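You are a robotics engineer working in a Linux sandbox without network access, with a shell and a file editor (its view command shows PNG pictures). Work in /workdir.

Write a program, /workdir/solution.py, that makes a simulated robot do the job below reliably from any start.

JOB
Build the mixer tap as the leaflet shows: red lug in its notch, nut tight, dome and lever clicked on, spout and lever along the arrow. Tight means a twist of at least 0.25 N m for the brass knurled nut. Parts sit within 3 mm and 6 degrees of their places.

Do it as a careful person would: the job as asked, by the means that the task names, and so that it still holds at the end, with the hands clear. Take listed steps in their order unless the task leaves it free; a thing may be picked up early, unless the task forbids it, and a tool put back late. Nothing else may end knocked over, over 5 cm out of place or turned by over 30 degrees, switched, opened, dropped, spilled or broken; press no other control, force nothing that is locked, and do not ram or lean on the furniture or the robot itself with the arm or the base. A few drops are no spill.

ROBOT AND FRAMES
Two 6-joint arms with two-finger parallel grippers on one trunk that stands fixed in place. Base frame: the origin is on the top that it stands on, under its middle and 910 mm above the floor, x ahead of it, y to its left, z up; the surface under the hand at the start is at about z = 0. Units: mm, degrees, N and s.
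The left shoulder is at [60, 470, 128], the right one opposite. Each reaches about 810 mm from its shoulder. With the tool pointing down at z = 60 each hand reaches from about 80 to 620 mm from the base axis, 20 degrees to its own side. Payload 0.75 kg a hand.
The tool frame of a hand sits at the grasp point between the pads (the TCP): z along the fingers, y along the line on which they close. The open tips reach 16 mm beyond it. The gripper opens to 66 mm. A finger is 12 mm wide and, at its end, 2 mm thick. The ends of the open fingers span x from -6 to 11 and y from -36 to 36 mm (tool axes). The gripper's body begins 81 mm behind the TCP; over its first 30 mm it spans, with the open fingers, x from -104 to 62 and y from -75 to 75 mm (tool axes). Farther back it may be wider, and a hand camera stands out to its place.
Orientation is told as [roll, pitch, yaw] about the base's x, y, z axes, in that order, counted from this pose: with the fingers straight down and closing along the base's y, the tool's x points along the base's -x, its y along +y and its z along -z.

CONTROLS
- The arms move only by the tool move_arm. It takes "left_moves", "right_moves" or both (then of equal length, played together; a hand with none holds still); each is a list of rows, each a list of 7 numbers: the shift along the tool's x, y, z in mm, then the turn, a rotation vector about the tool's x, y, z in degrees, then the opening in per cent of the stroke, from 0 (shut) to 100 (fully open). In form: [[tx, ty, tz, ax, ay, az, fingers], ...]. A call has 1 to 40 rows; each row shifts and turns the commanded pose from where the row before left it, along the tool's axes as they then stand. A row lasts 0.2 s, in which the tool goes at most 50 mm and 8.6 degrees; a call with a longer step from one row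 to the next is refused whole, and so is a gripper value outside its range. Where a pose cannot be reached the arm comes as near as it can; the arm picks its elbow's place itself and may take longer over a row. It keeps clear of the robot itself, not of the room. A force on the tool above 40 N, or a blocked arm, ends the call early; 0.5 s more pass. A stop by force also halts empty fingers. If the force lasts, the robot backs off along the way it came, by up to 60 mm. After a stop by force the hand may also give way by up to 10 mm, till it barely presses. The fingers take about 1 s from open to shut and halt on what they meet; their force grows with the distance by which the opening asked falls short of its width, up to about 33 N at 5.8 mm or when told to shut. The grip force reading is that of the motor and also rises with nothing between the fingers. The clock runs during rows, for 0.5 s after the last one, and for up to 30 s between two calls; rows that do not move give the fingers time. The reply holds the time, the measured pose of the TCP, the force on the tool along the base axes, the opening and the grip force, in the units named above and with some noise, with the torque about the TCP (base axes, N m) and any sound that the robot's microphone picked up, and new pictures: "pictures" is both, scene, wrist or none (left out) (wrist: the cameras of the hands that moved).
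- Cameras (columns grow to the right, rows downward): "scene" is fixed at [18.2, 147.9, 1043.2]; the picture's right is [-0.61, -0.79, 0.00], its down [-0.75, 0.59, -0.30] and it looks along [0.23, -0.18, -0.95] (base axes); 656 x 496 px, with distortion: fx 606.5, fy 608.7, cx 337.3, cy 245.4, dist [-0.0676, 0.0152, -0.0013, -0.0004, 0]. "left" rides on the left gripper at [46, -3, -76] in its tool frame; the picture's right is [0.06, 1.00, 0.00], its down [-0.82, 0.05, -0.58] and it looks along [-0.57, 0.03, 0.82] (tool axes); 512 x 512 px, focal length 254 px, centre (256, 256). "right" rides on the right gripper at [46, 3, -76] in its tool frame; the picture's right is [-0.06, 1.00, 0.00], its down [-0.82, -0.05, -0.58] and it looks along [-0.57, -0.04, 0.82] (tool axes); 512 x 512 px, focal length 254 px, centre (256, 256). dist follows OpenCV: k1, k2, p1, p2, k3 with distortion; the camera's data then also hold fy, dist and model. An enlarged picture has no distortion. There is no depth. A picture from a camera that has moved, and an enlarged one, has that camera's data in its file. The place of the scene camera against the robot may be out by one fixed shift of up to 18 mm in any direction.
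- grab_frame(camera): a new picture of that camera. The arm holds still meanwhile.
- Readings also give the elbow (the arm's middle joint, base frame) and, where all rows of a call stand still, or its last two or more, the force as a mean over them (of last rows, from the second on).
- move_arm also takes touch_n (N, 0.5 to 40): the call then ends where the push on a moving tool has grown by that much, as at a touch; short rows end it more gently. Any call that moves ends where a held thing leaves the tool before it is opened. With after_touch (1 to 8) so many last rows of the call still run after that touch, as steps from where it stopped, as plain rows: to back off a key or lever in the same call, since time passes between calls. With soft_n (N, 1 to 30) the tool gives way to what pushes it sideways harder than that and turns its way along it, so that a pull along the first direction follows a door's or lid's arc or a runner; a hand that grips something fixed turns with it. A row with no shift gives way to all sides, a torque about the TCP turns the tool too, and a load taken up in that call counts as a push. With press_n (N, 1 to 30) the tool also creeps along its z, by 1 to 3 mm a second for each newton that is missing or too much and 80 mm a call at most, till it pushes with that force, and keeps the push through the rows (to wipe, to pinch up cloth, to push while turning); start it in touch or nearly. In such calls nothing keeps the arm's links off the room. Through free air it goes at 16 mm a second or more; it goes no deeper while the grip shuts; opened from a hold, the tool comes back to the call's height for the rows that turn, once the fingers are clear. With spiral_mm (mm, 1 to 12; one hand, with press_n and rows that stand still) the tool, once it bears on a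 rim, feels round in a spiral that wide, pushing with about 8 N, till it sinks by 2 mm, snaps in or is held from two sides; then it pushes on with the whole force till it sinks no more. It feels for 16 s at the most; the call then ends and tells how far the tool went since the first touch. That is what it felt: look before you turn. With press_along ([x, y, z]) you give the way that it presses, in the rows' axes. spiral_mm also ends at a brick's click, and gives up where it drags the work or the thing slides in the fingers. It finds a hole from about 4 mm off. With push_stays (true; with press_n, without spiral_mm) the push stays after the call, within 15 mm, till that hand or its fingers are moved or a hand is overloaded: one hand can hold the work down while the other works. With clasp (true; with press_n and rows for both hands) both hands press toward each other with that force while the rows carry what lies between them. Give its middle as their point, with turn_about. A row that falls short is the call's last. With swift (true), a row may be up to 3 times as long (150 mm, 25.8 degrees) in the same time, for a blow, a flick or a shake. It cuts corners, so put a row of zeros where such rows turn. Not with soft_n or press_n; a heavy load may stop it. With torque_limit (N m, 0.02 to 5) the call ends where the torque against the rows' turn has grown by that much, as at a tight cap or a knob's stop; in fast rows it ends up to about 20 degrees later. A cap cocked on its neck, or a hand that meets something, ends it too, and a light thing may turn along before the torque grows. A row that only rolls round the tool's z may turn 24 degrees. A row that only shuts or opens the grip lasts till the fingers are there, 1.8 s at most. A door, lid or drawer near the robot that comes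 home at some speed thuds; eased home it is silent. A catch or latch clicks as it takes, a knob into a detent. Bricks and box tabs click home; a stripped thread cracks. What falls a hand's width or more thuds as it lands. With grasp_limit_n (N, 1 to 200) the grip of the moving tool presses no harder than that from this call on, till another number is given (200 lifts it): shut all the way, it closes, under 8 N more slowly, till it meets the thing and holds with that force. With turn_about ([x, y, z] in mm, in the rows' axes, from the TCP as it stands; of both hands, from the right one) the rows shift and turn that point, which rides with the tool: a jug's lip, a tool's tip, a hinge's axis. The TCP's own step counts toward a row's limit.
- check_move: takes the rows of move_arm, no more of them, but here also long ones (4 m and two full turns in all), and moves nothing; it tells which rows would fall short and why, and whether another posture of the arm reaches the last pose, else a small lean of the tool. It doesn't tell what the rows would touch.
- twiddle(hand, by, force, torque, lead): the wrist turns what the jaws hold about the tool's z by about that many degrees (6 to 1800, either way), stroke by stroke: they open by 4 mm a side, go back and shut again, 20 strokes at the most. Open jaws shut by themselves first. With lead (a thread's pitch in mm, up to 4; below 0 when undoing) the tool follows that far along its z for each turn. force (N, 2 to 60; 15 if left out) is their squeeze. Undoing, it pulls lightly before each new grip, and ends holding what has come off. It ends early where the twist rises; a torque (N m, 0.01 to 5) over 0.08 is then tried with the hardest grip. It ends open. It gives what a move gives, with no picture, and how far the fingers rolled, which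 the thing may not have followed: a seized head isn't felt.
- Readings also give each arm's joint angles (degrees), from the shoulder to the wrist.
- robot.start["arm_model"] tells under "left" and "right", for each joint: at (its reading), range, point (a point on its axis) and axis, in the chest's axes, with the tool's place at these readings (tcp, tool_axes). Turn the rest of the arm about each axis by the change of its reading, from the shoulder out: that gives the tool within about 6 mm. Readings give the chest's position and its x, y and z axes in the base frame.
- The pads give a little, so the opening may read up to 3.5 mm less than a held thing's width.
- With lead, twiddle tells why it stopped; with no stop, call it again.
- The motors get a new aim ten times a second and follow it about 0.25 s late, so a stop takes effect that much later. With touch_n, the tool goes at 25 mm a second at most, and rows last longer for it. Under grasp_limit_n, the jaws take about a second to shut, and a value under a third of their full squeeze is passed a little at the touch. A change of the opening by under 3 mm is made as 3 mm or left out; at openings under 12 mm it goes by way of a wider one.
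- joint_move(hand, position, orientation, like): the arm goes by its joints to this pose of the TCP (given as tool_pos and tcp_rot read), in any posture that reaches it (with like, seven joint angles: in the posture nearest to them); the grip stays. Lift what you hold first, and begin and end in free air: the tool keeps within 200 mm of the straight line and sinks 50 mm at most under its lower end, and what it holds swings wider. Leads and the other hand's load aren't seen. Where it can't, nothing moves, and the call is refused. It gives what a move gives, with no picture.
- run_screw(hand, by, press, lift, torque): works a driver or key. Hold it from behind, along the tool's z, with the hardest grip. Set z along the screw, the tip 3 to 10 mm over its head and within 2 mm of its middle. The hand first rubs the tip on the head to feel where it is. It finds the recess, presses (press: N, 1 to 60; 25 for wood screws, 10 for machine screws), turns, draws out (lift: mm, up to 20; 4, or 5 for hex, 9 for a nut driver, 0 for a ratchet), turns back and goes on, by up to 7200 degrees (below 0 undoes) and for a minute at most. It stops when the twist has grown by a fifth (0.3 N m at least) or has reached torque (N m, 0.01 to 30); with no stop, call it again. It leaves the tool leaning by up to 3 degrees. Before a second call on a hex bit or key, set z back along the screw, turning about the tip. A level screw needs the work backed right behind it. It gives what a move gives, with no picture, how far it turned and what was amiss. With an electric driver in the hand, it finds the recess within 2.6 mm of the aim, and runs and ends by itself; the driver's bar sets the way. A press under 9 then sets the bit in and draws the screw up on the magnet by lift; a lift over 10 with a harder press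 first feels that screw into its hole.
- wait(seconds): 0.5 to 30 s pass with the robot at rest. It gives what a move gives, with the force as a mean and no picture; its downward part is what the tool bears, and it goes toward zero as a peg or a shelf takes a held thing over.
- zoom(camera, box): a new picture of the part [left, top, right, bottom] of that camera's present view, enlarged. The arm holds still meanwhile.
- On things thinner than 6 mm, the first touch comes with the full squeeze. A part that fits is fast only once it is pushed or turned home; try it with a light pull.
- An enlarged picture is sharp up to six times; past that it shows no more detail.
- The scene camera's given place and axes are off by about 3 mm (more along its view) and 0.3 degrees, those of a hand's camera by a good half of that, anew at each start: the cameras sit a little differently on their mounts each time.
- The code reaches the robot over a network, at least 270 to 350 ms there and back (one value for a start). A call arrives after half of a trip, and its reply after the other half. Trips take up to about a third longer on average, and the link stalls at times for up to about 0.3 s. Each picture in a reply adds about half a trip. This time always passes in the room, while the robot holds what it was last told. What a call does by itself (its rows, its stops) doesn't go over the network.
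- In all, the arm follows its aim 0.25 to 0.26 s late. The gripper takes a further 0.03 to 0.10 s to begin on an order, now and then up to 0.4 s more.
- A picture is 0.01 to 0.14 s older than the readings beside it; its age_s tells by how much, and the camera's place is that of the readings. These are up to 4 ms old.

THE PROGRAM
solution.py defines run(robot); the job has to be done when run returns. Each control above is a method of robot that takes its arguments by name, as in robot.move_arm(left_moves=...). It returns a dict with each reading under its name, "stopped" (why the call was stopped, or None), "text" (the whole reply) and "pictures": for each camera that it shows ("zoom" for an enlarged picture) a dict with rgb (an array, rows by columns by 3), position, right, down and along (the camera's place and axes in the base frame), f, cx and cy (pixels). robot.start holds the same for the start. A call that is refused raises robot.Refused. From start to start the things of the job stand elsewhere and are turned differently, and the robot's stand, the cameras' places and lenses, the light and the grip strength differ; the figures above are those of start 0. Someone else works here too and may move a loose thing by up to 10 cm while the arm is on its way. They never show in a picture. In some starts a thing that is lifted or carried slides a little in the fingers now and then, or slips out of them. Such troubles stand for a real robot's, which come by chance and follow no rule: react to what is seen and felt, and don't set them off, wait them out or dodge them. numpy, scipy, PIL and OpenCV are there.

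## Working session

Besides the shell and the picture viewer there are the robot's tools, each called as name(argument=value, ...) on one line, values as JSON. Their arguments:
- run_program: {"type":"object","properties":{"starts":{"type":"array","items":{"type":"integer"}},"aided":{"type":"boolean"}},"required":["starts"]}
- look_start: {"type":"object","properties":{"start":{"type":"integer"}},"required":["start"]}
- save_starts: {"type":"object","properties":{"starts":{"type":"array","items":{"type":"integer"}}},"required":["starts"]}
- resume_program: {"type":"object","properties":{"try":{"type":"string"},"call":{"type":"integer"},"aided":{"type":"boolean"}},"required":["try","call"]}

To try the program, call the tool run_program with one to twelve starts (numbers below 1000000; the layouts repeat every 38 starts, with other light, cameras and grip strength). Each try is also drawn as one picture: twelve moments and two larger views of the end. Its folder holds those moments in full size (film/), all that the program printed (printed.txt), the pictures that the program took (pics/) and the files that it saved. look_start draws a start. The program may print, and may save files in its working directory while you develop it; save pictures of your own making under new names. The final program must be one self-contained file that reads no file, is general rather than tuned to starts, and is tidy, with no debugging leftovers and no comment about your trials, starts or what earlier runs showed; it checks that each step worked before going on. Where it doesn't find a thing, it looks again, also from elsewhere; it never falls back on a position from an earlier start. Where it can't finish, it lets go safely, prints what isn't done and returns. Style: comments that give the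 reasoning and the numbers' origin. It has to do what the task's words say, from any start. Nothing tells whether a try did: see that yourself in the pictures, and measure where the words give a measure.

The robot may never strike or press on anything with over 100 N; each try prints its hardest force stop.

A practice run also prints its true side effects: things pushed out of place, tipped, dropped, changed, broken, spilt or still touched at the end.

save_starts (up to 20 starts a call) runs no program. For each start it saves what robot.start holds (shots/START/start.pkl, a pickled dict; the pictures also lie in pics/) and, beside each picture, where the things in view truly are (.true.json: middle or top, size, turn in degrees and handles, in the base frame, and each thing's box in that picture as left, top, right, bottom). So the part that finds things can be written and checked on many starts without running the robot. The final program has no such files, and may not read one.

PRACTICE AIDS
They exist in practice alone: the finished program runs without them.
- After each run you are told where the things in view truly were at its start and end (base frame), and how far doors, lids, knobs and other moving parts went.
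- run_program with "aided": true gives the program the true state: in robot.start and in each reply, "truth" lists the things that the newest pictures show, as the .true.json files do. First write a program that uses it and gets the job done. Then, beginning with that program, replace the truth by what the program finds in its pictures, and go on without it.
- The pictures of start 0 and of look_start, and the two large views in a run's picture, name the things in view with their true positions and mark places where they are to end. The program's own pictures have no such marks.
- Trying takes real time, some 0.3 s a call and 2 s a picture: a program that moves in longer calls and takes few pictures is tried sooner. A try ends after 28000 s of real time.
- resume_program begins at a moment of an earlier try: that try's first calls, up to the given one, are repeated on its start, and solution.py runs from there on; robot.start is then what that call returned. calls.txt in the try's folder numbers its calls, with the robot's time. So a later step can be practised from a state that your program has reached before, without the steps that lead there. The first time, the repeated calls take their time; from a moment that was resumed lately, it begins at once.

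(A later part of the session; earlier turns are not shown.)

View /workdir/v/p.png

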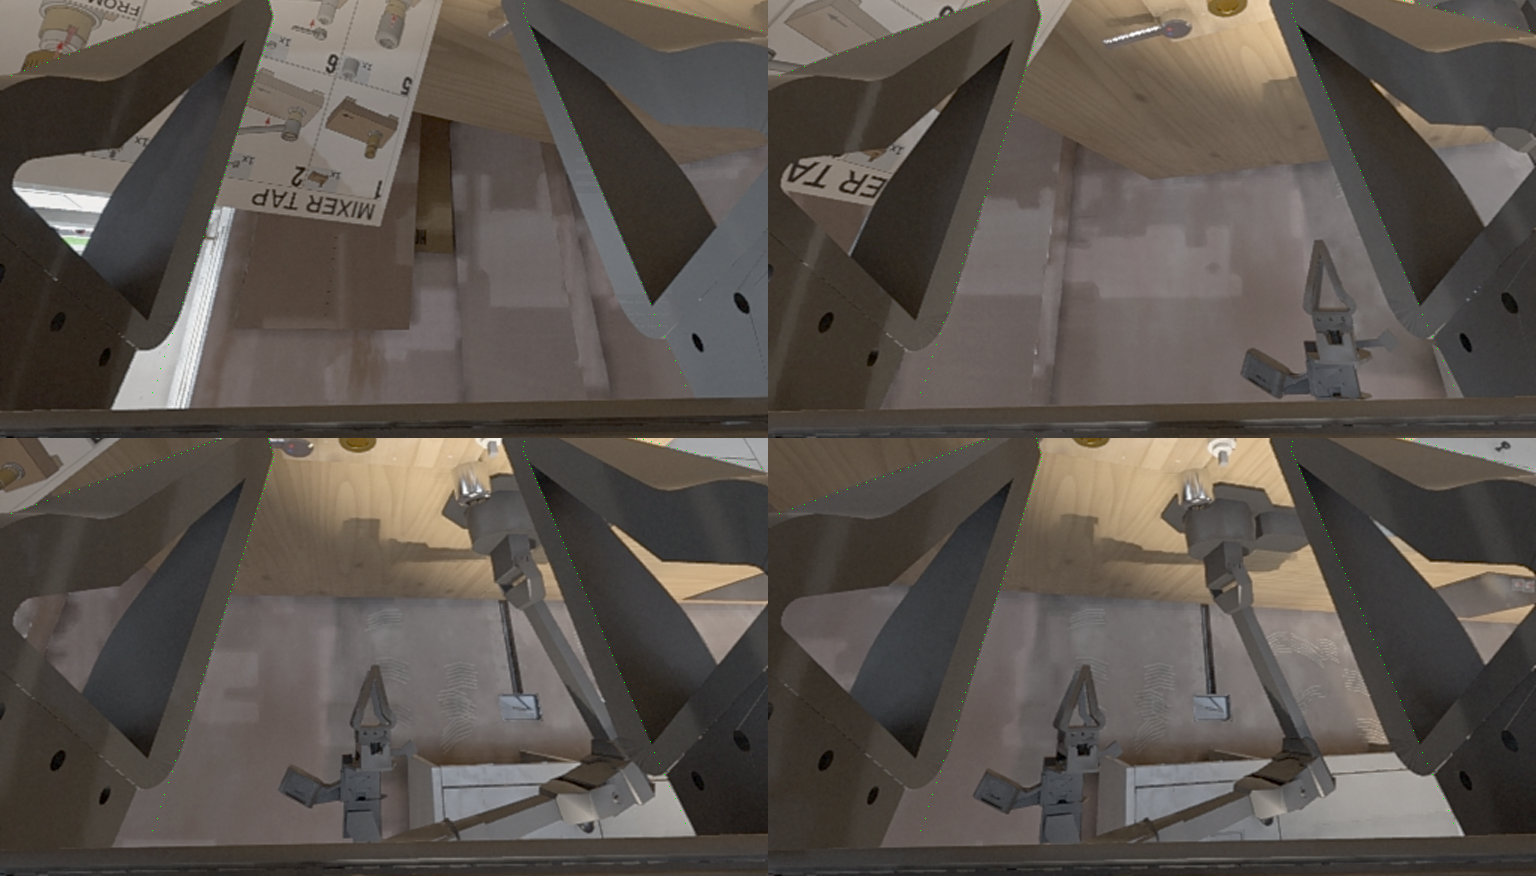

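```bash
cd /workdir; ls; wc -l src/*; cat src/k_job.py
```

```text
__pycache__
dev
pics
runs
shots
solution.py
src
start0
v
    91 src/a_geo.py
   190 src/b_shape.py
   163 src/c_fit.py
   271 src/d_arm.py
    51 src/e_parts.py
    52 src/f_calib.py
   101 src/g_room.py
   169 src/h_grasp.py
   162 src/i_search.py
   245 src/j_bench.py
   590 src/k_job.py
  2085 total
# ---------------------------------------------------------------------------------------------
# The job
# ---------------------------------------------------------------------------------------------
# The leaflet's order, and the heights of each part's origin over the block's top: clear of all
# that is on the tap, meeting the rim that it has to pass, resting loosely, and home.
Seat = namedtuple("Seat", "clear meets rests home")
SEATS = {"spout": Seat(93, 93, 11, 9), "cartridge": Seat(93, 93, 64.6, 64.6),
         "nut": Seat(130.6, 93, 85.9, 81.2), "dome": Seat(130.6, 109, 65.5, 63.5),
         "lever": Seat(130.6, 130.6, 121.5, 120)}
CLICKING = ("spout", "dome", "lever")
HEADED = ("spout", "cartridge", "lever")  # these end in line with the block; the others are round
PITCH = 1.5
TIGHT = 0.5  # N m: twice what is asked, as the reading carries up to 0.2 of the joints' friction
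TAP_TOP = [(x, y, z) for x in (-40, 40) for y in (-40, 40) for z in (0, 110)]


class Job(Bench):
    """Builds the tap. Each step is chosen from what was last seen, so that a slip or a thing that
    has been moved only means looking again."""

    def __init__(self, robot):
        super().__init__(robot)
        self.fast = set()  # the parts that have clicked, and the nut once it is tight
        self.set_aside = set()  # the parts that have been moved to a better pose
        self.tries = 0  # steps spent on the present part
        self.last_seen = None  # where the part in hand was when it went missing
        self.play = 3.0  # degrees that the spout may be off the arrow; more after each correction

    def on_axis(self, z, angle=0.0):
        return self.poses["block"] @ shift(z=z) @ turn(Z, angle)

    def held(self, hand):
        """The held part's pose in the block's axes."""
        return inv(self.poses["block"]) @ hand.pose @ hand.hold

    def press(self, hand, newtons, rows, **options):
        hand.press(-self.poses["block"][:3, 2], newtons, rows, **options)
        log('  press', newtons, options, untwist(self.held(hand)), txt(hand))  #DBG
        self.check_grip(hand)

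    # -- looking --------------------------------------------------------------------------------
    def refit(self, hand, name, pose, mm, degrees):
        """A part's pose from one picture, with the hand staying where it is."""
        points = carry(pose, skin_of(SHAPES[name][:1]) if name == "spout" else SKINS[name])
        if name == "spout":
            points = np.vstack([points, carry(pose @ TUBE, [(0, 0, 45)])])
        view = hand.look(points, 4 + mm)
        others = placed(self.tap(name), self.poses["block"])
        for wider in (1, 3):
            fit = fit_shape(SHAPES[name], [view], pose, doubt(mm * wider, degrees * wider, frame(GRIPS[name][1] * Z)),
                            reach=4 * wider, others=others, guesses=60 * wider)
            if fit.score > 0.38:
                break
        log(' refit', name, fit.score, round(fit.seen), wider, untwist(inv(pose) @ fit.pose)); keep('refit ' + name, view, [(name, fit.pose)])  #DBG
        if fit.score < FOUND:
            raise Missing(name)
        return fit.pose

    def refit_hold(self, hand):
        self.check_grip(hand)
        pose = self.refit(hand, hand.load, hand.pose @ hand.hold, 2, 3)
        hand.hold = inv(hand.pose) @ pose

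    def refit_block(self, views, others, but=None):
        """The arm's errors change a little with its posture, so the block is fitted anew in the
        posture in which it is worked on."""
        block = self.poses["block"]
        for wider in (1, 6):
            cov = doubt(1, 0.5, inv(block) @ views[0].pose) + doubt(
                (1.5 * wider, 1.5 * wider, 0.5), (0.2, 0.2, 0.6 * wider))
            fit = fit_shape(self.tap(but), views, block, cov, reach=4.5 * wider, others=others,
                            guesses=40 * wider, slack=0.12 * len(views) ** 1.5)
            if fit.score > FOUND:
                break
        log(' block', fit.score, round(fit.seen), wider, 'top moved', carry(inv(block) @ fit.pose, [0, 0, 93]) - [0, 0, 93], rotvec(inv(block) @ fit.pose))  #DBG
        [keep('block', view, [('block', fit.pose)] + [(n, fit.pose @ s) for n, s in self.seated.items() if n != but]) for view in views]  #DBG
        if fit.score < 0.2:
            raise Missing("block")
        self.set_block(fit.pose)

    def check(self, name):
        """Measures how a part sits on the tap."""
        believed = self.seated[name]
        long = name in ("spout", "lever")  # these are seen with their surroundings, in case they have swung
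        points = [radius * heading(a) + z * Z for a in range(0, 360, 45)
                  for radius, z in ((45, 0), (85 if long else 45, believed[2, 3] + 65))]
        views = self.close_views(carry(self.poses["block"], points), 215, ["block", *self.seated], 30)
        self.refit_block(views, placed(SHAPES[name], self.poses[name]), name)
        others = placed(self.tap(name), self.poses["block"])

        def best(starts):
            return max((fit_shape(SHAPES[name], views, start, doubt((1.5, 1.5, 4), (2.5, 2.5, 4)), reach=6,
                                  others=others, guesses=60, slack=0.3) for start in starts), key=lambda fit: fit.merit)

        heights = np.arange(SEATS[name].home, believed[2, 3] + (45 if name == "spout" else 12), 8)
        fit = best([self.poses[name]] + [self.on_axis(z, yaw(believed)) for z in heights])
        if long and fit.weakest < 0.35:
            fit = best(fit.pose @ turn(Z, angle) for angle in range(0, 360, 6))
            fit = best([fit.pose] + [self.on_axis(z, yaw(inv(self.poses["block"]) @ fit.pose)) for z in heights])
        if name == "cartridge":
            start, red = lug_turned(views, fit.pose, others)
            log('  red', red, yaw(inv(fit.pose) @ start))  #DBG
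            if red > 0.15:
                fit = fit_shape(SHAPES[name], views, start, doubt(1, (1, 1, 3)), reach=3, others=others, slack=0.3)
        log('check', name, fit.score, fit.parts, untwist(inv(self.poses["block"]) @ fit.pose)); [keep('check ' + name, view, [(name, fit.pose)]) for view in views]  #DBG
        if fit.score < 0.22:
            raise Missing(name)
        self.note(name, fit.pose)
        if name not in self.seated or self.seated[name][2, 3] > SEATS[name].home + 6:
            self.fast.discard(name)

    def note(self, name, pose):
        """Takes down a part's pose, and whether that is on the tap."""
        self.poses[name] = pose
        seat = inv(self.poses["block"]) @ pose
        self.seated.pop(name, None)
        if np.hypot(*seat[:2, 3]) < 25 and tilt(seat) < 40:
            self.seated[name] = seat

    def engaged(self, name, seat):
        """Whether a part at this pose in the block's axes needs no more than pushing or turning."""
        low = SEATS[name].meets - 4 if name == "spout" else SEATS[name].rests + 3.5
        in_line = name not in ("cartridge", "lever") or abs(yaw(seat)) < 12
        # A nut that hangs on the cartridge's collar is cocked by 6 degrees or more.
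        level = tilt(seat) < (3 + self.tries / 2 if name == "nut" else 14)
        return seat[2, 3] < low and np.hypot(*seat[:2, 3]) < 5 and level and in_line

    def is_home(self, name):
        """Heights in pictures are good to 1 or 2 mm only, so the click and the twist decide. The
        cartridge stands 7 mm higher while its lug is on the rim."""
        seat = self.seated.get(name)
        if seat is None or name in HEADED and abs(yaw(seat)) > (self.play if name == "spout" else 5.5):
            return False
        return seat[2, 3] < SEATS[name].home + 3.5 if name == "cartridge" else name in self.fast

    # -- taking and leaving ---------------------------------------------------------------------
    def check_grip(self, hand):
        # The pads give, so the opening reads up to 3.5 mm less than the width.
        if not max(hand.grasp.width - 6, 1) < hand.gap < hand.grasp.width + 5:
            raise Missing(hand.load)

    def take(self, hand, name, grasp):
        """Closes the fingers on the part, after a last look from just short of it."""
        hand.opening = grasp.opening
        tool = self.poses[name] @ grasp.tool
        try:
            self.go(hand, tool @ shift(z=-45))
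            self.note(name, self.refit(hand, name, self.poses[name], 2, 1.5))
            hand.settle(self.poses[name] @ grasp.tool @ shift(z=-35), 1.5)
            if hand.line(self.poses[name] @ grasp.tool, 8, touch_n=22):
                raise Trouble(f"the fingers meet something short of the {name}")
        except Trouble as trouble:
            hand.barred += [tool] * (not isinstance(trouble, Missing))  # another grasp is chosen next
            raise
        self.shut(hand, name, grasp)

    def shut(self, hand, name, grasp):
        hand.settle(self.poses[name] @ grasp.tool, 1.2)
        hand.grip(0)
        log(' shut', name, txt(hand))  #DBG
        hand.load, hand.grasp, hand.hold = name, grasp, inv(hand.pose) @ self.poses[name]
        self.check_grip(hand)

    def release(self, hand, sink=0.0):
        """Lets go of the part and draws the fingers back. They first sink by so many mm where the
        part would otherwise stay lying on one of them."""
        self.note(hand.load, shift(z=-sink) @ hand.pose @ hand.hold)
        hand.load = None
        hand.grip(STROKE if sink else hand.grasp.opening)
        if sink:
            hand.line(shift(z=-sink) @ hand.pose, 5)
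        self.back_off(hand, 80 if sink else 45)

    def back_off(self, hand, mm=45):
        for away in (hand.pose @ shift(z=-mm), hand.pose @ shift(z=-45), shift(z=40) @ hand.pose):
            if straight(hand.links, hand.joints, away, 8, 3) is not None:
                hand.line(away, 8)
                break

    def set_down(self, hand, pose):
        """Stands the held part at a pose on the top, the board or the block."""
        self.go(hand, shift(z=28) @ pose @ inv(hand.hold))
        hand.settle(shift(z=7) @ pose @ inv(hand.hold), 2.0)
        for _ in range(6):
            height = hand.pose[2, 3]
            hand.press(-Z, 2, 6)
            if height - hand.pose[2, 3] < 1.5:
                break
        self.release(hand)

    # -- bringing a part to the tap -------------------------------------------------------------
    def swivel_room(self):
        """The headings of the spout, in steps of 15 degrees, from which it swivels to the arrow
        without striking anything. They may pass 180 degrees, where the long way round is free."""
        solids = self.room.solids(["block", "spout"])
        free = [0]
        for step in (15, -15):
            for angle in range(step, 22 * step, step):
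                if min(clear_of(solids, carry(self.on_axis(z, angle), SKINS["spout"])).min()
                       for z in (9, 100)) < 28:
                    break
                free.append(angle)
        return free

    def ways_home(self, name):
        """A part may go on at another heading than its last one, and be taken afresh there."""
        seat = SEATS[name]
        angles = {"spout": self.swivel_room, "lever": lambda: [0]}.get(name, lambda: range(-180, 180, 15))()
        return [Way(3 + abs(angle) / 90 if angle and name in HEADED else 0,
                    [self.on_axis(z, angle) for z in (seat.clear + 12, max(seat.home, 28))]) for angle in angles]

    def ways_aside(self, name):
        """Where no grasp serves both here and on the tap, the part is first set down in a better
        pose: upright, or lying where a slanted hand can take it. An overturned one is laid on its
        side. The lever's blade bars the way from there, so it is leant on its rim, and let fall
        upright: its centre of gravity is 15 mm high and 22 mm from that rim, which allows 55 degrees."""
        pose, block = self.poses[name], self.poses["block"]
        stances = [(0, UPRIGHT)] if name != "spout" else []  # it does not stand without its rest
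        if tilt(pose) > 125:
            stances = [(8, SIDE @ turn(Z, angle)) for angle in (45, 135)]
        elif tilt(pose) > 55 and name == "lever":
            stances = [(0, turn(X, angle)) for angle in (35, -35)]
        elif tilt(pose) > 55 or name == "spout":
            stances += [(8, frame_zx((0, 0, 0), pose[:3, 2] * [1, 1, 0], pose[:3, 0]))]
        if name == "lever":
            stances += [(25, frame(axes=pose[:3, :3]))]  # as a last resort, out of a corner as it lies
        # The top is known to be there only between the part and the block, and a little beside.
        # The board may lie on it; the last millimetres are felt.
        middle = middle_of(name, pose) * [1, 1, 0] + BOARD_TOP * Z
        places = [(0, frame(middle))] + [
            (1 + far / 150, frame(middle + far * heading(bearing(block[:3, 3] - middle) + angle)))
            for far in (90, 180) for angle in range(-80, 81, 40)]
        places += [(0, block @ shift(x, y)) for x in (75, 135) for y in (54, -54) if name in ("cartridge", "nut", "dome")]
        solids = self.room.solids([name, "block"]) + placed(SHAPES["block"][1:], block)
        reaches = [Reach(self.room, hand, [name]) for hand in self.hands]
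        ways = []
        for (cost, stance), (far, place), angle in itertools.product(stances, places, range(-180, 180, 15)):
            end = place @ turn(Z, angle) @ resting(name, stance, 0)
            points, change = carry(end, SKINS[name]), untwist(inv(pose) @ end)
            on_block = place[2, 3] > 30
            if (np.linalg.norm(change[:3]) < 80 and np.linalg.norm(change[3:]) < 40 or on_block and cost
                    or clear_of(solids, points).min() < 8
                    or not on_block and clear_of(placed(SHAPES["block"][:1], block), points + 30 * Z).min() < 20):
                continue
            if cost and name not in ("spout", "lever"):  # it has to be taken again, slanting from its top
                cost += min(reach.cost([end @ across(GRIPS[name][1], bearing(end[2, :2]) + side, lean)])
                            for reach in reaches for side, lean in ((0, 45), (180, -45)))
            if cost < np.inf:
                ways.append(Way(cost + far, [shift(z=28) @ end, end]))
        return sorted(ways, key=lambda way: way.cost)

    def mount(self, name):
        """Takes the part and puts it onto the tap, or at least into a better pose."""
        cost, choice = choose_grasp(self.room, name, self.ways_home(name), False)
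        aside = False
        if cost > 12:  # hand and arm would be cramped
            other_cost, other = choose_grasp(self.room, name, self.ways_aside(name), True)
            if other is not None and (choice is None or other_cost < cost + 3 and name not in self.set_aside):
< truncated lines 281-302 >
...e(f"the {name} does not go down")
        if by_tube:
            # The spout stays cocked where it is let go, or slides down; the fingers allow for both.
            return self.release(hand, sink=self.held(hand)[2, 3] - 30)
        if name == "nut":  # its flange may bear on the cartridge's collar, 2 mm short of the thread
            self.press(hand, 6, 5, spiral_mm=2)
        if name in CLICKING and grasp.cost < 1.5 and (name == "dome" or abs(angle) < 1):
            self.click(hand, snaps)
        self.press(hand, 1, 8)
        self.release(hand)

    def hover(self, hand, angle):
        """Brings the held part over the tap, sees both in the same posture, and lines them up."""
        seat = SEATS[hand.load]

        def aim(z):
            return self.on_axis(z, angle) @ inv(hand.hold)

        self.go(hand, aim(seat.clear + 12))
        for _ in range(3):
            self.refit_hold(hand)
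            view = hand.look(carry(self.poses["block"], TAP_TOP), 5)
            self.refit_block([view], placed(SHAPES[hand.load], hand.pose @ hand.hold))
            off = np.hypot(*self.held(hand)[:2, 3])
            hand.settle(aim(seat.clear + 7), 1.2, hand.hold[:3, 3])
            if off < 6:
                break
        hand.settle(aim(seat.meets + 3), 0.8, hand.hold[:3, 3])
        log(' above', untwist(self.held(hand)), txt(hand))  #DBG

    def hang(self, hand, angle):
        """Slips the spout's ring over the body. A grip on the tube cannot push, so this goes by
        position, and a look tells whether the ring has gone along. Gives whether it is well on."""
        for z in (86, 74, 62):
            hand.settle(self.on_axis(z, angle) @ inv(hand.hold), 1.5, hand.hold[:3, 3])
            self.refit_hold(hand)
            log(' hang', z, untwist(self.held(hand)), txt(hand))  #DBG
            if self.held(hand)[2, 3] > z + 4:
                break
        return self.held(hand)[2, 3] < 80

    def sink(self, hand, angle):
        """Lowers the held part with a light push, and gives whether it rests. Where it is held
        up, it feels round for the opening, or turns to and fro for the notch or the stem's square."""
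        name, seat = hand.load, SEATS[hand.load]
        rests = seat.rests + 7 * (name == "cartridge" and abs(angle) > 1)  # the lug lies on the rim

        def above():
            return self.held(hand)[2, 3] - rests

        if self.held(hand)[2, 3] > seat.meets:
            hand.line(self.on_axis(seat.meets - 3, angle) @ inv(hand.hold), 4)
        stalls = 0
        while stalls < 3:
            before = above()
            # A push of 5 N lowers the hand by about 3 mm a row.
            self.press(hand, 5 + 2 * stalls, int(np.clip(before / 3 + 4, 5, 20)))
            stalled = before - above() < 1
            if above() < (4.5 if stalled else 2.5):  # the readings' heights are good to 3 mm
                return True
            stalls += stalled
            if stalled and (name == "cartridge" and above() < 11 or name == "lever" and stalls == 2):
                for turned in (4 * stalls, -8 * stalls, 4 * stalls):
                    self.press(hand, 3, 3 * abs(turned) // 4 + 2, turned=turned)
                    if name == "cartridge" and abs(hand.torque[2]) > 0.3:
                        # The notch holds the lug, with some 4 degrees of play to either side.
                        self.press(hand, 3, 6, turned=-6 * np.sign(turned))
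                        return True
            elif stalled:
                self.press(hand, 6, 5, spiral_mm=2 + stalls)
        return above() < 4.5

    # -- making it fast -------------------------------------------------------------------------
    def click(self, hand, snaps):
        """Pushes the held part harder and harder until one more snap has been heard."""
        for newtons in (10, 14, 18, 22, 26, 30):
            if hand.snaps == snaps:
                self.press(hand, newtons, 6)
        # Beyond what press_n gives, the command is led deeper, up to the robot's own stop at 40 N.
        down = hand.links.tool(hand.q)[:3, :3].T @ -self.poses["block"][:3, 2]
        for _ in range(8):
            if hand.snaps > snaps or hand.move([np.r_[1.5 * down, 0, 0, 0]] + [np.zeros(6)] * 3):
                break
            log('  deeper', untwist(self.held(hand)), txt(hand))  #DBG
        if hand.snaps > snaps:
            self.fast.add(hand.load)

    def arc(self, hand, tool, degrees, lead=0.0, step=7.0):
        """Joint angles that carry this pose of the tool round the tap's axis."""
        block, path = self.poses["block"], [hand.joints]
        for angle in np.linspace(0, degrees, int(abs(degrees) / step) + 2)[1:]:
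            about = block @ shift(z=lead * angle / 360) @ turn(Z, angle) @ inv(block)
            path.append(hand.links.solve(about @ tool, path[-1]))
            if hand.links.margin(path[-1]) < 0:
                raise Trouble("a turn is out of reach")
        return path[1:]

    def push_home(self, name):
        """Takes a part that sits on the tap, swivels it if it is the spout, and clicks it on."""
        angle = yaw(self.seated[name])
        fast = name in self.fast
        degrees = -angle if fast else 0.0
        if name == "spout":
            free = self.swivel_room()
            degrees = -min((angle, angle - 360 * np.sign(angle)), key=lambda a: abs(a) + 10 * max(
                a - max(free), min(free) - a, 0))
        covered = name == "spout" and len(self.seated) > 1
        options = swivel_grasps() if covered else [grasp for grasp in grasps(name) if grasp.cost < 3]
        choice = choose_stroke(self.room, name, options, self.on_axis(SEATS[name].home, angle), degrees)
        if choice is None:
            raise Trouble(f"neither hand can reach the {name} on the tap")
        hand, grasp, arc = choice
        snaps = hand.snaps
        self.take(hand, name, grasp)
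        angle = yaw(self.seated.pop(name))
        if fast:
            self.swivel_down(hand, angle + arc)
        else:
            # Above its seals the spout turns freely; on them it would drag the block along.
            z = max(self.held(hand)[2, 3], 25)
            hand.settle(self.on_axis(z, angle) @ inv(hand.hold), 2.0, hand.hold[:3, 3])
            if name == "spout":
                hand.follow(self.arc(hand, self.on_axis(z, angle) @ inv(hand.hold), arc, step=3), spin=4, drag=0)
                hand.settle(self.on_axis(z, angle + arc) @ inv(hand.hold), 1.0, hand.hold[:3, 3])
            if not self.sink(hand, angle + arc):
                raise Trouble(f"the {name} does not go down")
            if arc == degrees:
                self.click(hand, snaps)
        self.press(hand, 1, 8)
        self.release(hand)

    def swivel_down(self, hand, angle):
        """Turns a part that has clicked on to this heading. That takes some 0.4 N m, nearly as
        much as turns the block, so the hand presses the block down meanwhile."""
        self.play = min(self.play + 0.5, 5.0)
        for _ in range(8):
            miss = np.clip(wrap(yaw(self.held(hand)) - angle), -20, 20)
            if abs(miss) < 0.6:
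                break
            self.press(hand, 10, 5 + int(abs(miss)), turned=miss, about=self.poses["block"][:3, 3])

    def screw(self):
        """Runs the nut down in strokes, clockwise, and tightens it. Before each new grip the nut is
        seen afresh, so that the fingers close round it and do not drag the block."""
        self.note("nut", self.poses["block"] @ shift(*self.seated["nut"][:3, 3]))
        options = [grasp for grasp in grasps("nut") if grasp.cost < 3]
        choice = choose_stroke(self.room, "nut", options, self.poses["nut"], -300)
        if choice is None:
            raise Trouble("neither hand can reach the nut on the tap")
        hand, grasp, arc = choice
        self.take(hand, "nut", grasp)
        turned = 0.0
        while True:
            self.seated.pop("nut")
            start = self.held(hand)
            tool = self.on_axis(start[2, 3]) @ grasp.tool
            went = self.stroke(hand, tool, arc)
            turned -= went
            log(' stroke', round(went), round(turned), untwist(self.held(hand)), txt(hand))  #DBG
            # From its first thread to its seat the nut takes three turns.
            if "nut" in self.fast or turned > 5 * 360:
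                break
            z = self.held(hand)[2, 3]
            hand.load = None
            hand.grip(STROKE)
            hand.follow(self.arc(hand, self.on_axis(z, went) @ grasp.tool, -went))
            seen = inv(self.poses["block"]) @ self.refit(hand, "nut", self.on_axis(z), 2, 1)
            self.set_block(self.poses["block"] @ shift(*seen[:2, 3]))
            self.note("nut", self.on_axis(seen[2, 3]))
            self.shut(hand, "nut", grasp)
        self.release(hand)

    def stroke(self, hand, tool, arc):
        """One stroke of the nut, slow enough that the stop on torque comes within 0.5 N m. Gives
        how far it went."""
        def resistance():
            return hand.torque @ self.poses["block"][:3, 2]

        went, first = 0.0, yaw(self.held(hand))
        while went > arc + 2:
            block = self.poses["block"]
            here = block @ shift(z=PITCH * went / 360) @ turn(Z, went) @ inv(block) @ tool
            part = max(arc - went, -75)
            stopped = hand.follow(self.arc(hand, here, part, PITCH, 2.4), drag=0, torque_limit=0.2)
            self.check_grip(hand)
            went += wrap(yaw(self.held(hand)) - first - went)
            log('  turned', round(went, 1), stopped, resistance(), untwist(self.held(hand))[:3], txt(hand))  #DBG
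            if stopped or resistance() > 0.25:
                # The wrist gives a degree for 0.14 N m. If it is the seat, the hand stays behind.
                before = yaw(self.held(hand))
                for _ in range(14):
                    if resistance() > TIGHT:
                        self.fast.add("nut")
                        return went
                    if wrap(before - yaw(self.held(hand))) > 5:
                        break
                    hand.follow(self.arc(hand, hand.pose, -1.0))
                    log('   step', round(wrap(yaw(self.held(hand)) - first), 2), resistance(), txt(hand))  #DBG
                went += wrap(yaw(self.held(hand)) - first - went)
            if part > -75 and not stopped:
                break
        return went

    # -- the whole ------------------------------------------------------------------------------
    def advance(self, name):
        """One step toward having this part home, and a look at what came of it."""
        if name not in self.poses:
            self.search(name, self.last_seen)
            self.note(name, self.poses[name])
        if name not in self.seated or not self.engaged(name, self.seated[name]):
            self.mount(name)
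        elif name == "nut":
            self.screw()
        elif name == "cartridge":
            self.mount(name)
        else:
            self.push_home(name)
        self.look_at(name)

    def look_at(self, name):
        """Looks where the part is believed to be, and forgets that place if it is not there."""
        if name in self.poses:
            self.last_seen = middle_of(name, self.poses[name])
        if name in self.seated:
            try:
                self.check(name)
            except Missing as missing:
                if missing.args[0] == "block":
                    raise
                del self.poses[name], self.seated[name]
                self.fast.discard(name)
        elif name in self.poses:
            self.inspect(name, [self.poses[name]])

    def let_go(self):
        """Frees the hands after a trouble. A part that is still held stays on the tap if it is
        well on, and otherwise goes back to where it was taken."""
        for hand in self.hands:
            name = hand.load
            if name:
                pose, seat = hand.pose @ hand.hold, self.held(hand)
                over_tap = np.hypot(*seat[:2, 3]) < 8
                moved = pose[:3, 3] - self.poses[name][:3, 3]
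                if hand.gap < max(hand.grasp.width - 12, 1):  # it has slipped out, and lies somewhere below
                    hand.load, self.last_seen = None, middle_of(name, pose)
                    if over_tap:
                        self.note(name, pose)
                    elif np.linalg.norm(moved) > 45:
                        del self.poses[name]
                elif over_tap and seat[2, 3] < SEATS[name].meets - 6 or np.linalg.norm(moved) < 8:
                    hand.press(-Z, 1, 8)
                    self.release(hand)
                    continue
                else:
                    hand.line(shift(z=20) @ hand.pose, 6)
                    self.set_down(hand, self.poses[name])
                    continue
            if not self.parked(hand):
                hand.grip(max(hand.opening, hand.gap + 10) if hand.opening < STROKE - 10 else STROKE)
                self.back_off(hand)

    def build(self, name):
        trouble, self.troubles = None, 0
        for hand in self.hands:
            hand.barred.clear()
        for self.tries in range(14):
            try:
                if trouble:
                    log('TROUBLE', repr(trouble))  #DBG
                    self.let_go()
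                    self.recover(name, trouble)
                    trouble = None
                if self.is_home(name):
                    return
                self.advance(name)
            except (Trouble, self.robot.Refused) as error:
                log(traceback.format_exc(limit=-3))  #DBG
                trouble = error
        raise Lost(f"the {name} is not home")

    def recover(self, name, trouble):
        """Looks again at whatever may have changed."""
        self.troubles += 1
        if isinstance(trouble, Missing) and trouble.args[0] == "block":
            self.find_block(min(self.hands, key=self.parked))
            self.refit_block(self.close_views(carry(self.poses["block"], TAP_TOP), 260, ["block", *self.seated]), [])
        self.look_at(name)

    def run(self):
        self.map_room(self.calibrate())
        for name in SEATS:
            log('=====', name, self.hands[0].reply['time_s'], self.hands[1].reply['time_s'])  #DBG
            self.build(name)
        # The work above it may have swivelled the spout.
        self.check("spout")
        self.build("spout")


def run(robot):
    job = Job(robot)
    try:
        job.run()
        print("The tap is built.")
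    except (Trouble, Lost, robot.Refused) as error:
        log(traceback.format_exc())  #DBG
        print(f"Stopped: {error}. Not done: {', '.join(name for name in SEATS if not job.is_home(name))}.")
    for step in (job.let_go, *(lambda hand=hand: job.park(hand) for hand in job.hands)):
        try:
            step()
        except (Trouble, robot.Refused) as error:
            print(f"The hands may not be clear: {error}.")
```

```bash
cd /workdir; sed -n 272,312p src/k_job.py; cat src/d_arm.py
```

```text
        by_tube = name == "spout" and grasp.width < 30
        snaps = hand.snaps
        for _ in range(3):
            self.hover(hand, angle)
            if self.hang(hand, angle) if by_tube else self.sink(hand, angle):
                break
            hand.line(shift(z=max(SEATS[name].clear + 10 - self.held(hand)[2, 3], 5)) @ hand.pose, 6)
        else:
            raise Trouble(f"the {name} does not go down")
        if by_tube:
            # The spout stays cocked where it is let go, or slides down; the fingers allow for both.
            return self.release(hand, sink=self.held(hand)[2, 3] - 30)
        if name == "nut":  # its flange may bear on the cartridge's collar, 2 mm short of the thread
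            self.press(hand, 6, 5, spiral_mm=2)
        if name in CLICKING and grasp.cost < 1.5 and (name == "dome" or abs(angle) < 1):
            self.click(hand, snaps)
        self.press(hand, 1, 8)
        self.release(hand)

    def hover(self, hand, angle):
        """Brings the held part over the tap, sees both in the same posture, and lines them up."""
        seat = SEATS[hand.load]

        def aim(z):
            return self.on_axis(z, angle) @ inv(hand.hold)

        self.go(hand, aim(seat.clear + 12))
        for _ in range(3):
            self.refit_hold(hand)
            view = hand.look(carry(self.poses["block"], TAP_TOP), 5)
            self.refit_block([view], placed(SHAPES[hand.load], hand.pose @ hand.hold))
            off = np.hypot(*self.held(hand)[:2, 3])
            hand.settle(aim(seat.clear + 7), 1.2, hand.hold[:3, 3])
            if off < 6:
                break
        hand.settle(aim(seat.meets + 3), 0.8, hand.hold[:3, 3])
        log(' above', untwist(self.held(hand)), txt(hand))  #DBG

    def hang(self, hand, angle):
        """Slips the spout's ring over the body. A grip on the tube cannot push, so this goes by
        position, and a look tells whether the ring has gone along. Gives whether it is well on."""
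# ---------------------------------------------------------------------------------------------
# The arms
# ---------------------------------------------------------------------------------------------
DOWN = frame(axes=np.diag([-1.0, 1.0, -1.0]))  # the tool's axes at roll = pitch = yaw = 0
STROKE = 66.0
WRIST_TO_TOOL = np.array([[0.0, 0, 1], [0, 1, 0], [-1, 0, 0]])


def _about(k, degrees):
    c, s = np.cos(np.radians(degrees)), np.sin(np.radians(degrees))
    i, j = (k + 1) % 3, (k + 2) % 3
    axes = np.eye(3)
    axes[i, i], axes[i, j], axes[j, i], axes[j, j] = c, -s, s, c
    return axes


class Linkage:
    """Kinematics of one arm, from the robot's arm model: waist, shoulder, elbow and a wrist
    whose three axes meet. The left arm's waist and rolls count the other way round."""

    MOVING = [0, 1, 3, 4, 5, 6]  # the model's third joint is fixed

    def __init__(self, model, chest):
        points = np.array(model["point"], float) + chest
        self.shoulder, elbow, wrist = points[1], points[3], points[5]
        self.upper = np.linalg.norm(elbow - self.shoulder)
        self.fore = np.linalg.norm(wrist - elbow)
        self.hand = np.linalg.norm(np.add(model["tcp"], chest) - wrist)
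        self.crank = angle_between(elbow - self.shoulder, Z) * np.sign(
            np.cross(Z, elbow - self.shoulder) @ model["axis"][1]) - model["at"][1]
        self.sense = np.sign(model["axis"][0][2])
        self.limits = np.array(model["range"], float)[self.MOVING].T

    def joints(self, q):
        """Elbow, wrist and the tool's pose."""
        plane = _about(2, self.sense * q[0])
        elbow = self.shoulder + self.upper * (plane @ _about(1, q[1] + self.crank))[:, 2]
        fore = plane @ _about(1, q[1] + q[2] - 90)
        wrist = elbow + self.fore * fore[:, 0]
        axes = fore @ _about(0, self.sense * q[3]) @ _about(1, q[4]) @ _about(0, self.sense * q[5])
        return elbow, wrist, frame(wrist + self.hand * axes[:, 0], axes @ WRIST_TO_TOOL)

    def tool(self, q):
        return self.joints(q)[2]

    def solve(self, pose, near=None):
        """Joint angles for a pose, limits aside, or None beyond reach. The wrist bends downward,
        unless angles are given to stay near to."""
        out = pose[:3, 3] - self.hand * pose[:3, 2] - self.shoulder
        span = np.linalg.norm(out)
        if not abs(self.upper - self.fore) + 1 < span < self.upper + self.fore - 1:
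            return None
        lift = np.arccos((span ** 2 + self.upper ** 2 - self.fore ** 2) / (2 * span * self.upper))
        bend = np.arccos((span ** 2 - self.upper ** 2 - self.fore ** 2) / (2 * self.fore * self.upper))
        lean = angle_between(out, Z) - np.degrees(lift)
        q = np.array([self.sense * bearing(out), lean - self.crank, np.degrees(bend) + self.crank])
        rest = (_about(2, bearing(out)) @ _about(1, q[1] + q[2] - 90)).T @ pose[:3, :3] @ WRIST_TO_TOOL.T
        ways = [np.r_[q, self.sense * bearing((-s * rest[2, 0], s * rest[1, 0])),
                      s * angle_between(rest[:, 0], X),
                      self.sense * bearing((s * rest[0, 2], s * rest[0, 1]))] for s in (1, -1)]
        if near is None:
            return ways[0]
        return min((near + wrap(way - near) for way in ways), key=lambda way: np.abs(way - near).sum())

    def margin(self, q):
        """Degrees to the nearest joint limit."""
        return -1.0 if q is None else min((q - self.limits[0]).min(), (self.limits[1] - q).min())


def steps_along(poses, speed, spin):
    """Shifts and turns, as move_arm takes them, that lead through the poses in straight lines."""
    steps = []
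    for a, b in zip(poses, poses[1:]):
        way = untwist(inv(a) @ b)
        n = int(max(np.linalg.norm(way[:3]) / speed, np.linalg.norm(way[3:]) / spin)) + 1
        steps += [np.r_[carry(turn(way[3:], -k / n), way[:3]), way[3:]] / n for k in range(n)]
    return steps


def finger_edges(gap):
    """Outline of the fingers as the hand's camera sees it, in the tool's axes. The corners were
    triangulated from pictures at several openings."""
    wires = []
    for side in (1, -1):
        back, nose, tip, heel, root = [(x, side * (gap / 2 + y), z) for x, y, z in (
            (19.5, 25.9, -39), (8.25, 1.9, 16), (8.25, 0, 15.9), (-1.5, 0, 15.8), (-27.5, 7.9, -55))]
        wires += [Wire([back, nose]), Wire([tip, heel], 2.0), Wire([heel, root])]
    return wires


class Trouble(Exception):
    """A step has gone wrong; it may be tried again."""


class Missing(Trouble):
    """The thing of this name is not where it should be."""


class Lost(Exception):
    """The job cannot go on."""


class Hand:
    """One arm with its gripper and camera. All poses are true ones: the joints' zero errors and
    the camera's seat, once measured, are applied to the readings and taken off the commands."""

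    # A joint stays behind its command, by friction. These degrees are a good half of what small
    # moves show: the rest creeps away, and too much would make the corrections overshoot.
    DRAG = np.array([0.08, 0.38, 0.22, 0.05, 0.08, 0.05])

    def __init__(self, robot, name):
        self.robot, self.name = robot, name
        self.side = 1 if name == "left" else -1
        self.links = Linkage(robot.start["arm_model"][name], robot.start["chest position"][2] * Z)
        self.park = self.links.solve(shift(300, 470 * self.side, 300) @ DOWN)
        self.zero = np.zeros(6)
        self.lag = np.zeros(6)
        self.opening = STROKE
        self.load = None  # name of the part in the fingers
        self.hold = None  # its pose in the tool's axes
        self.grasp = None  # how it was taken
        self.snaps = 0  # how many were heard so far
        self.barred = []  # poses that this arm has failed to get to
        self.read(robot.start)
        # The camera's place as the task gives it. A picture's stated pose is this one, carried by
        # the readings, plus a fixed error; so a picture also tells the readings of its moment.
        self.nominal = frame_zx((46.46, -2.78 * self.side, -76.1),
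                                (-0.574, 0.0343 * self.side, 0.8181), (0.0597 * self.side, 0.9982, 0))
        self.mount = self.nominal
        stated = View(robot.start["pictures"][name]).pose
        carried = self.links.tool(self.q) @ self.nominal
        self.stated_error = carried[:3, 3] - stated[:3, 3], carried[:3, :3] @ stated[:3, :3].T

    def read(self, reply):
        self.reply = reply
        self.gap = reply[self.name + "_finger_gap"]
        self.force = np.array(reply.get(self.name + "_mean force", reply[self.name + "_force"]))
        self.torque = np.array(reply[self.name + "_wrist_torque"])
        self.snaps += bool(re.search("heard:.*(snap|click)", reply["text"]))
        axes = Rotation.from_euler("xyz", reply[self.name + "_tcp_rot"], degrees=True).as_matrix()
        self.q = np.array(reply[self.name + "_joint angles"])[Linkage.MOVING]
        self._refine(frame(reply[self.name + "_tool_pos"], axes) @ DOWN)

    def _refine(self, pose):
        """The pose is read more finely than the joints (0.1 degree is 0.7 mm at arm's length)."""
        q = self.links.solve(pose, self.q)
        if q is not None and np.abs(q - self.q).max() < 2:
            self.q = q

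    @property
    def joints(self):
        return self.q + self.zero

    @property
    def pose(self):
        return self.links.tool(self.joints)

    def move(self, steps, **options):
        """Rows of shifts and turns, at the present opening. Gives the reason of a stop, or None."""
        rows = np.column_stack([steps, np.full(len(steps), 100 * self.opening / STROKE)])
        for part in np.array_split(rows, (len(rows) + 39) // 40):
            self.read(self.robot.move_arm(**{self.name + "_moves": part.tolist()}, **options))
            heard(self)  #DBG
            if self.reply["stopped"]:
                self.lag = np.zeros(6)
                return self.reply["stopped"]
        return None

    def follow(self, path, speed=35.0, spin=8.0, drag=DRAG, **options):
        """Go through these joint angles, speed mm and spin degrees a row at most. Each joint is
        told to go on by its drag. Gives True where a limit among the options ended the move."""
        here, lag, aims = self.q, self.lag, [self.q + self.lag]
        for q in path:
            way = q - self.zero - here
            lag = np.where(np.abs(way) > 0.07, np.sign(way) * drag, lag)
            here = q - self.zero
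            aims.append(here + lag)
        steps = steps_along([self.links.tool(q) for q in aims], speed, spin)
        stopped = self.move(steps + [np.zeros(6)], **options)
        if stopped and not (options and "grew" in stopped):
            raise Trouble(stopped)
        if not stopped:
            self.lag = np.clip(aims[-1] - self.q, -self.DRAG, self.DRAG)
        goal = self.links.tool(path[-1])
        if "out of reach" in self.reply["text"] and np.linalg.norm(untwist(inv(goal) @ self.pose)) > 6:
            self.barred.append(goal)
            raise Trouble("the robot keeps its arm from going there")
        return bool(stopped)

    def line(self, goal, speed=10.0, **options):
        """Go to a pose in a straight line."""
        path = straight(self.links, self.joints, goal, speed, speed / 3)
        if path is None:
            raise Trouble("a pose is out of reach")
        return self.follow(path, speed * 1.6, min(speed / 2, 8), **options)

    def settle(self, goal, within=1.0, point=(0, 0, 0)):
        """Correct by the readings until a point that rides with the tool is where the goal has
        it. Height counts a third. The joints move in steps of up to 1 mm, so it may take tries.
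        A force beyond the joints' friction means that something is in the way."""
        for _ in range(8):
            miss = np.r_[(carry(self.pose, point) - carry(goal, point)) * [1, 1, 0.33],
                         0.7 * rotvec(inv(goal) @ self.pose)]
            if np.linalg.norm(miss) < within or np.linalg.norm(self.force) > 20:
                break
            self.line(goal, 6.0)

    def press(self, way, newtons, rows, turned=0.0, about=None, **options):
        """Push along a direction of the base frame, turning by so many degrees about that
        direction through a point, or through the TCP."""
        along = self.links.tool(self.q)[:3, :3].T @ way
        if about is not None:
            options["turn_about"] = carry(inv(self.pose), about).tolist()
        self.move([np.r_[0, 0, 0, along * turned / rows]] * rows, press_n=float(newtons),
                  press_along=along.tolist(), **options)
        self.lag = np.zeros(6)

    def grip(self, opening):
        self.opening = opening
        if self.move(np.zeros((3, 6))):
            self.move(np.zeros((3, 6)))  # a stop by force halts the fingers, and takes the load off

    def look(self, points=None, border=6.0):
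        """A picture; with points, an enlarged one that holds them and a border (mm) round them."""
        if points is None:
            return self.view(self.robot.grab_frame(camera=self.name)["pictures"][self.name])
        local = carry(inv(self.pose @ self.mount), points)
        local = np.vstack([local + border * way for way in (X, -X, Y, -Y, Z, -Z)])
        pixels = np.clip(256 + 254 * local[:, :2] / np.maximum(local[:, 2:], 20), 0, 512)
        half = int(np.clip(np.ptp(pixels, axis=0).max() / 2, 48, 256))
        u, v = np.clip((pixels.min(0) + pixels.max(0)) / 2, half, 512 - half).astype(int).tolist()
        box = [u - half, v - half, u + half, v + half]
        return self.view(self.robot.zoom(camera=self.name, box=box)["pictures"]["zoom"])

    def view(self, picture):
        stated = View(picture).pose
        offset, axes = self.stated_error
        self._refine(frame(stated[:3, 3] + offset, axes @ stated[:3, :3]) @ inv(self.nominal))
        view = View(picture, self.pose @ self.mount)
        view.hand, view.q = self, self.q
        for side in (1, -1):
            # Each finger's outline, 2 mm generous, continued out of the picture.
            outline = [(x, side * (self.gap / 2 + y), z) for x, y, z in (
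                (10, -2, 18), (21, 26, -37), (31, 26, -45), (31, 150, -45), (-60, 150, -70),
                (-60, 8, -70), (-28, 6, -55), (-3, -2, 17))]
            cv2.fillPoly(view.free, [view.project(carry(self.pose, outline)).astype(np.int32)], 0)
        return view


def straight(links, q, goal, speed, spin):
    """Joint angles along the straight line from the posture q to a pose, or None."""
    start = links.tool(q)
    way = untwist(inv(start) @ goal)
    n = int(max(np.linalg.norm(way[:3]) / speed, np.linalg.norm(way[3:]) / spin)) + 1
    path = [q]
    for k in range(1, n + 1):
        path.append(links.solve(start @ twist(way * k / n), path[-1]))
        if links.margin(path[-1]) < 0:
            return None
    return path[1:]


def swing(links, q, goal, speed=28.0, spin=7.0):
    """Joint angles of an even move of all joints, in steps that fit into one row each."""
    poses = [links.tool(q + (goal - q) * k / 8) for k in range(9)]
    steps = np.array([untwist(inv(a) @ b) for a, b in zip(poses, poses[1:])])
    n = int(8.5 * max(np.linalg.norm(steps[:, :3], axis=1).max() / speed,
                      np.linalg.norm(steps[:, 3:], axis=1).max() / spin)) + 1
    return [q + (goal - q) * k / n for k in range(1, n + 1)]
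```

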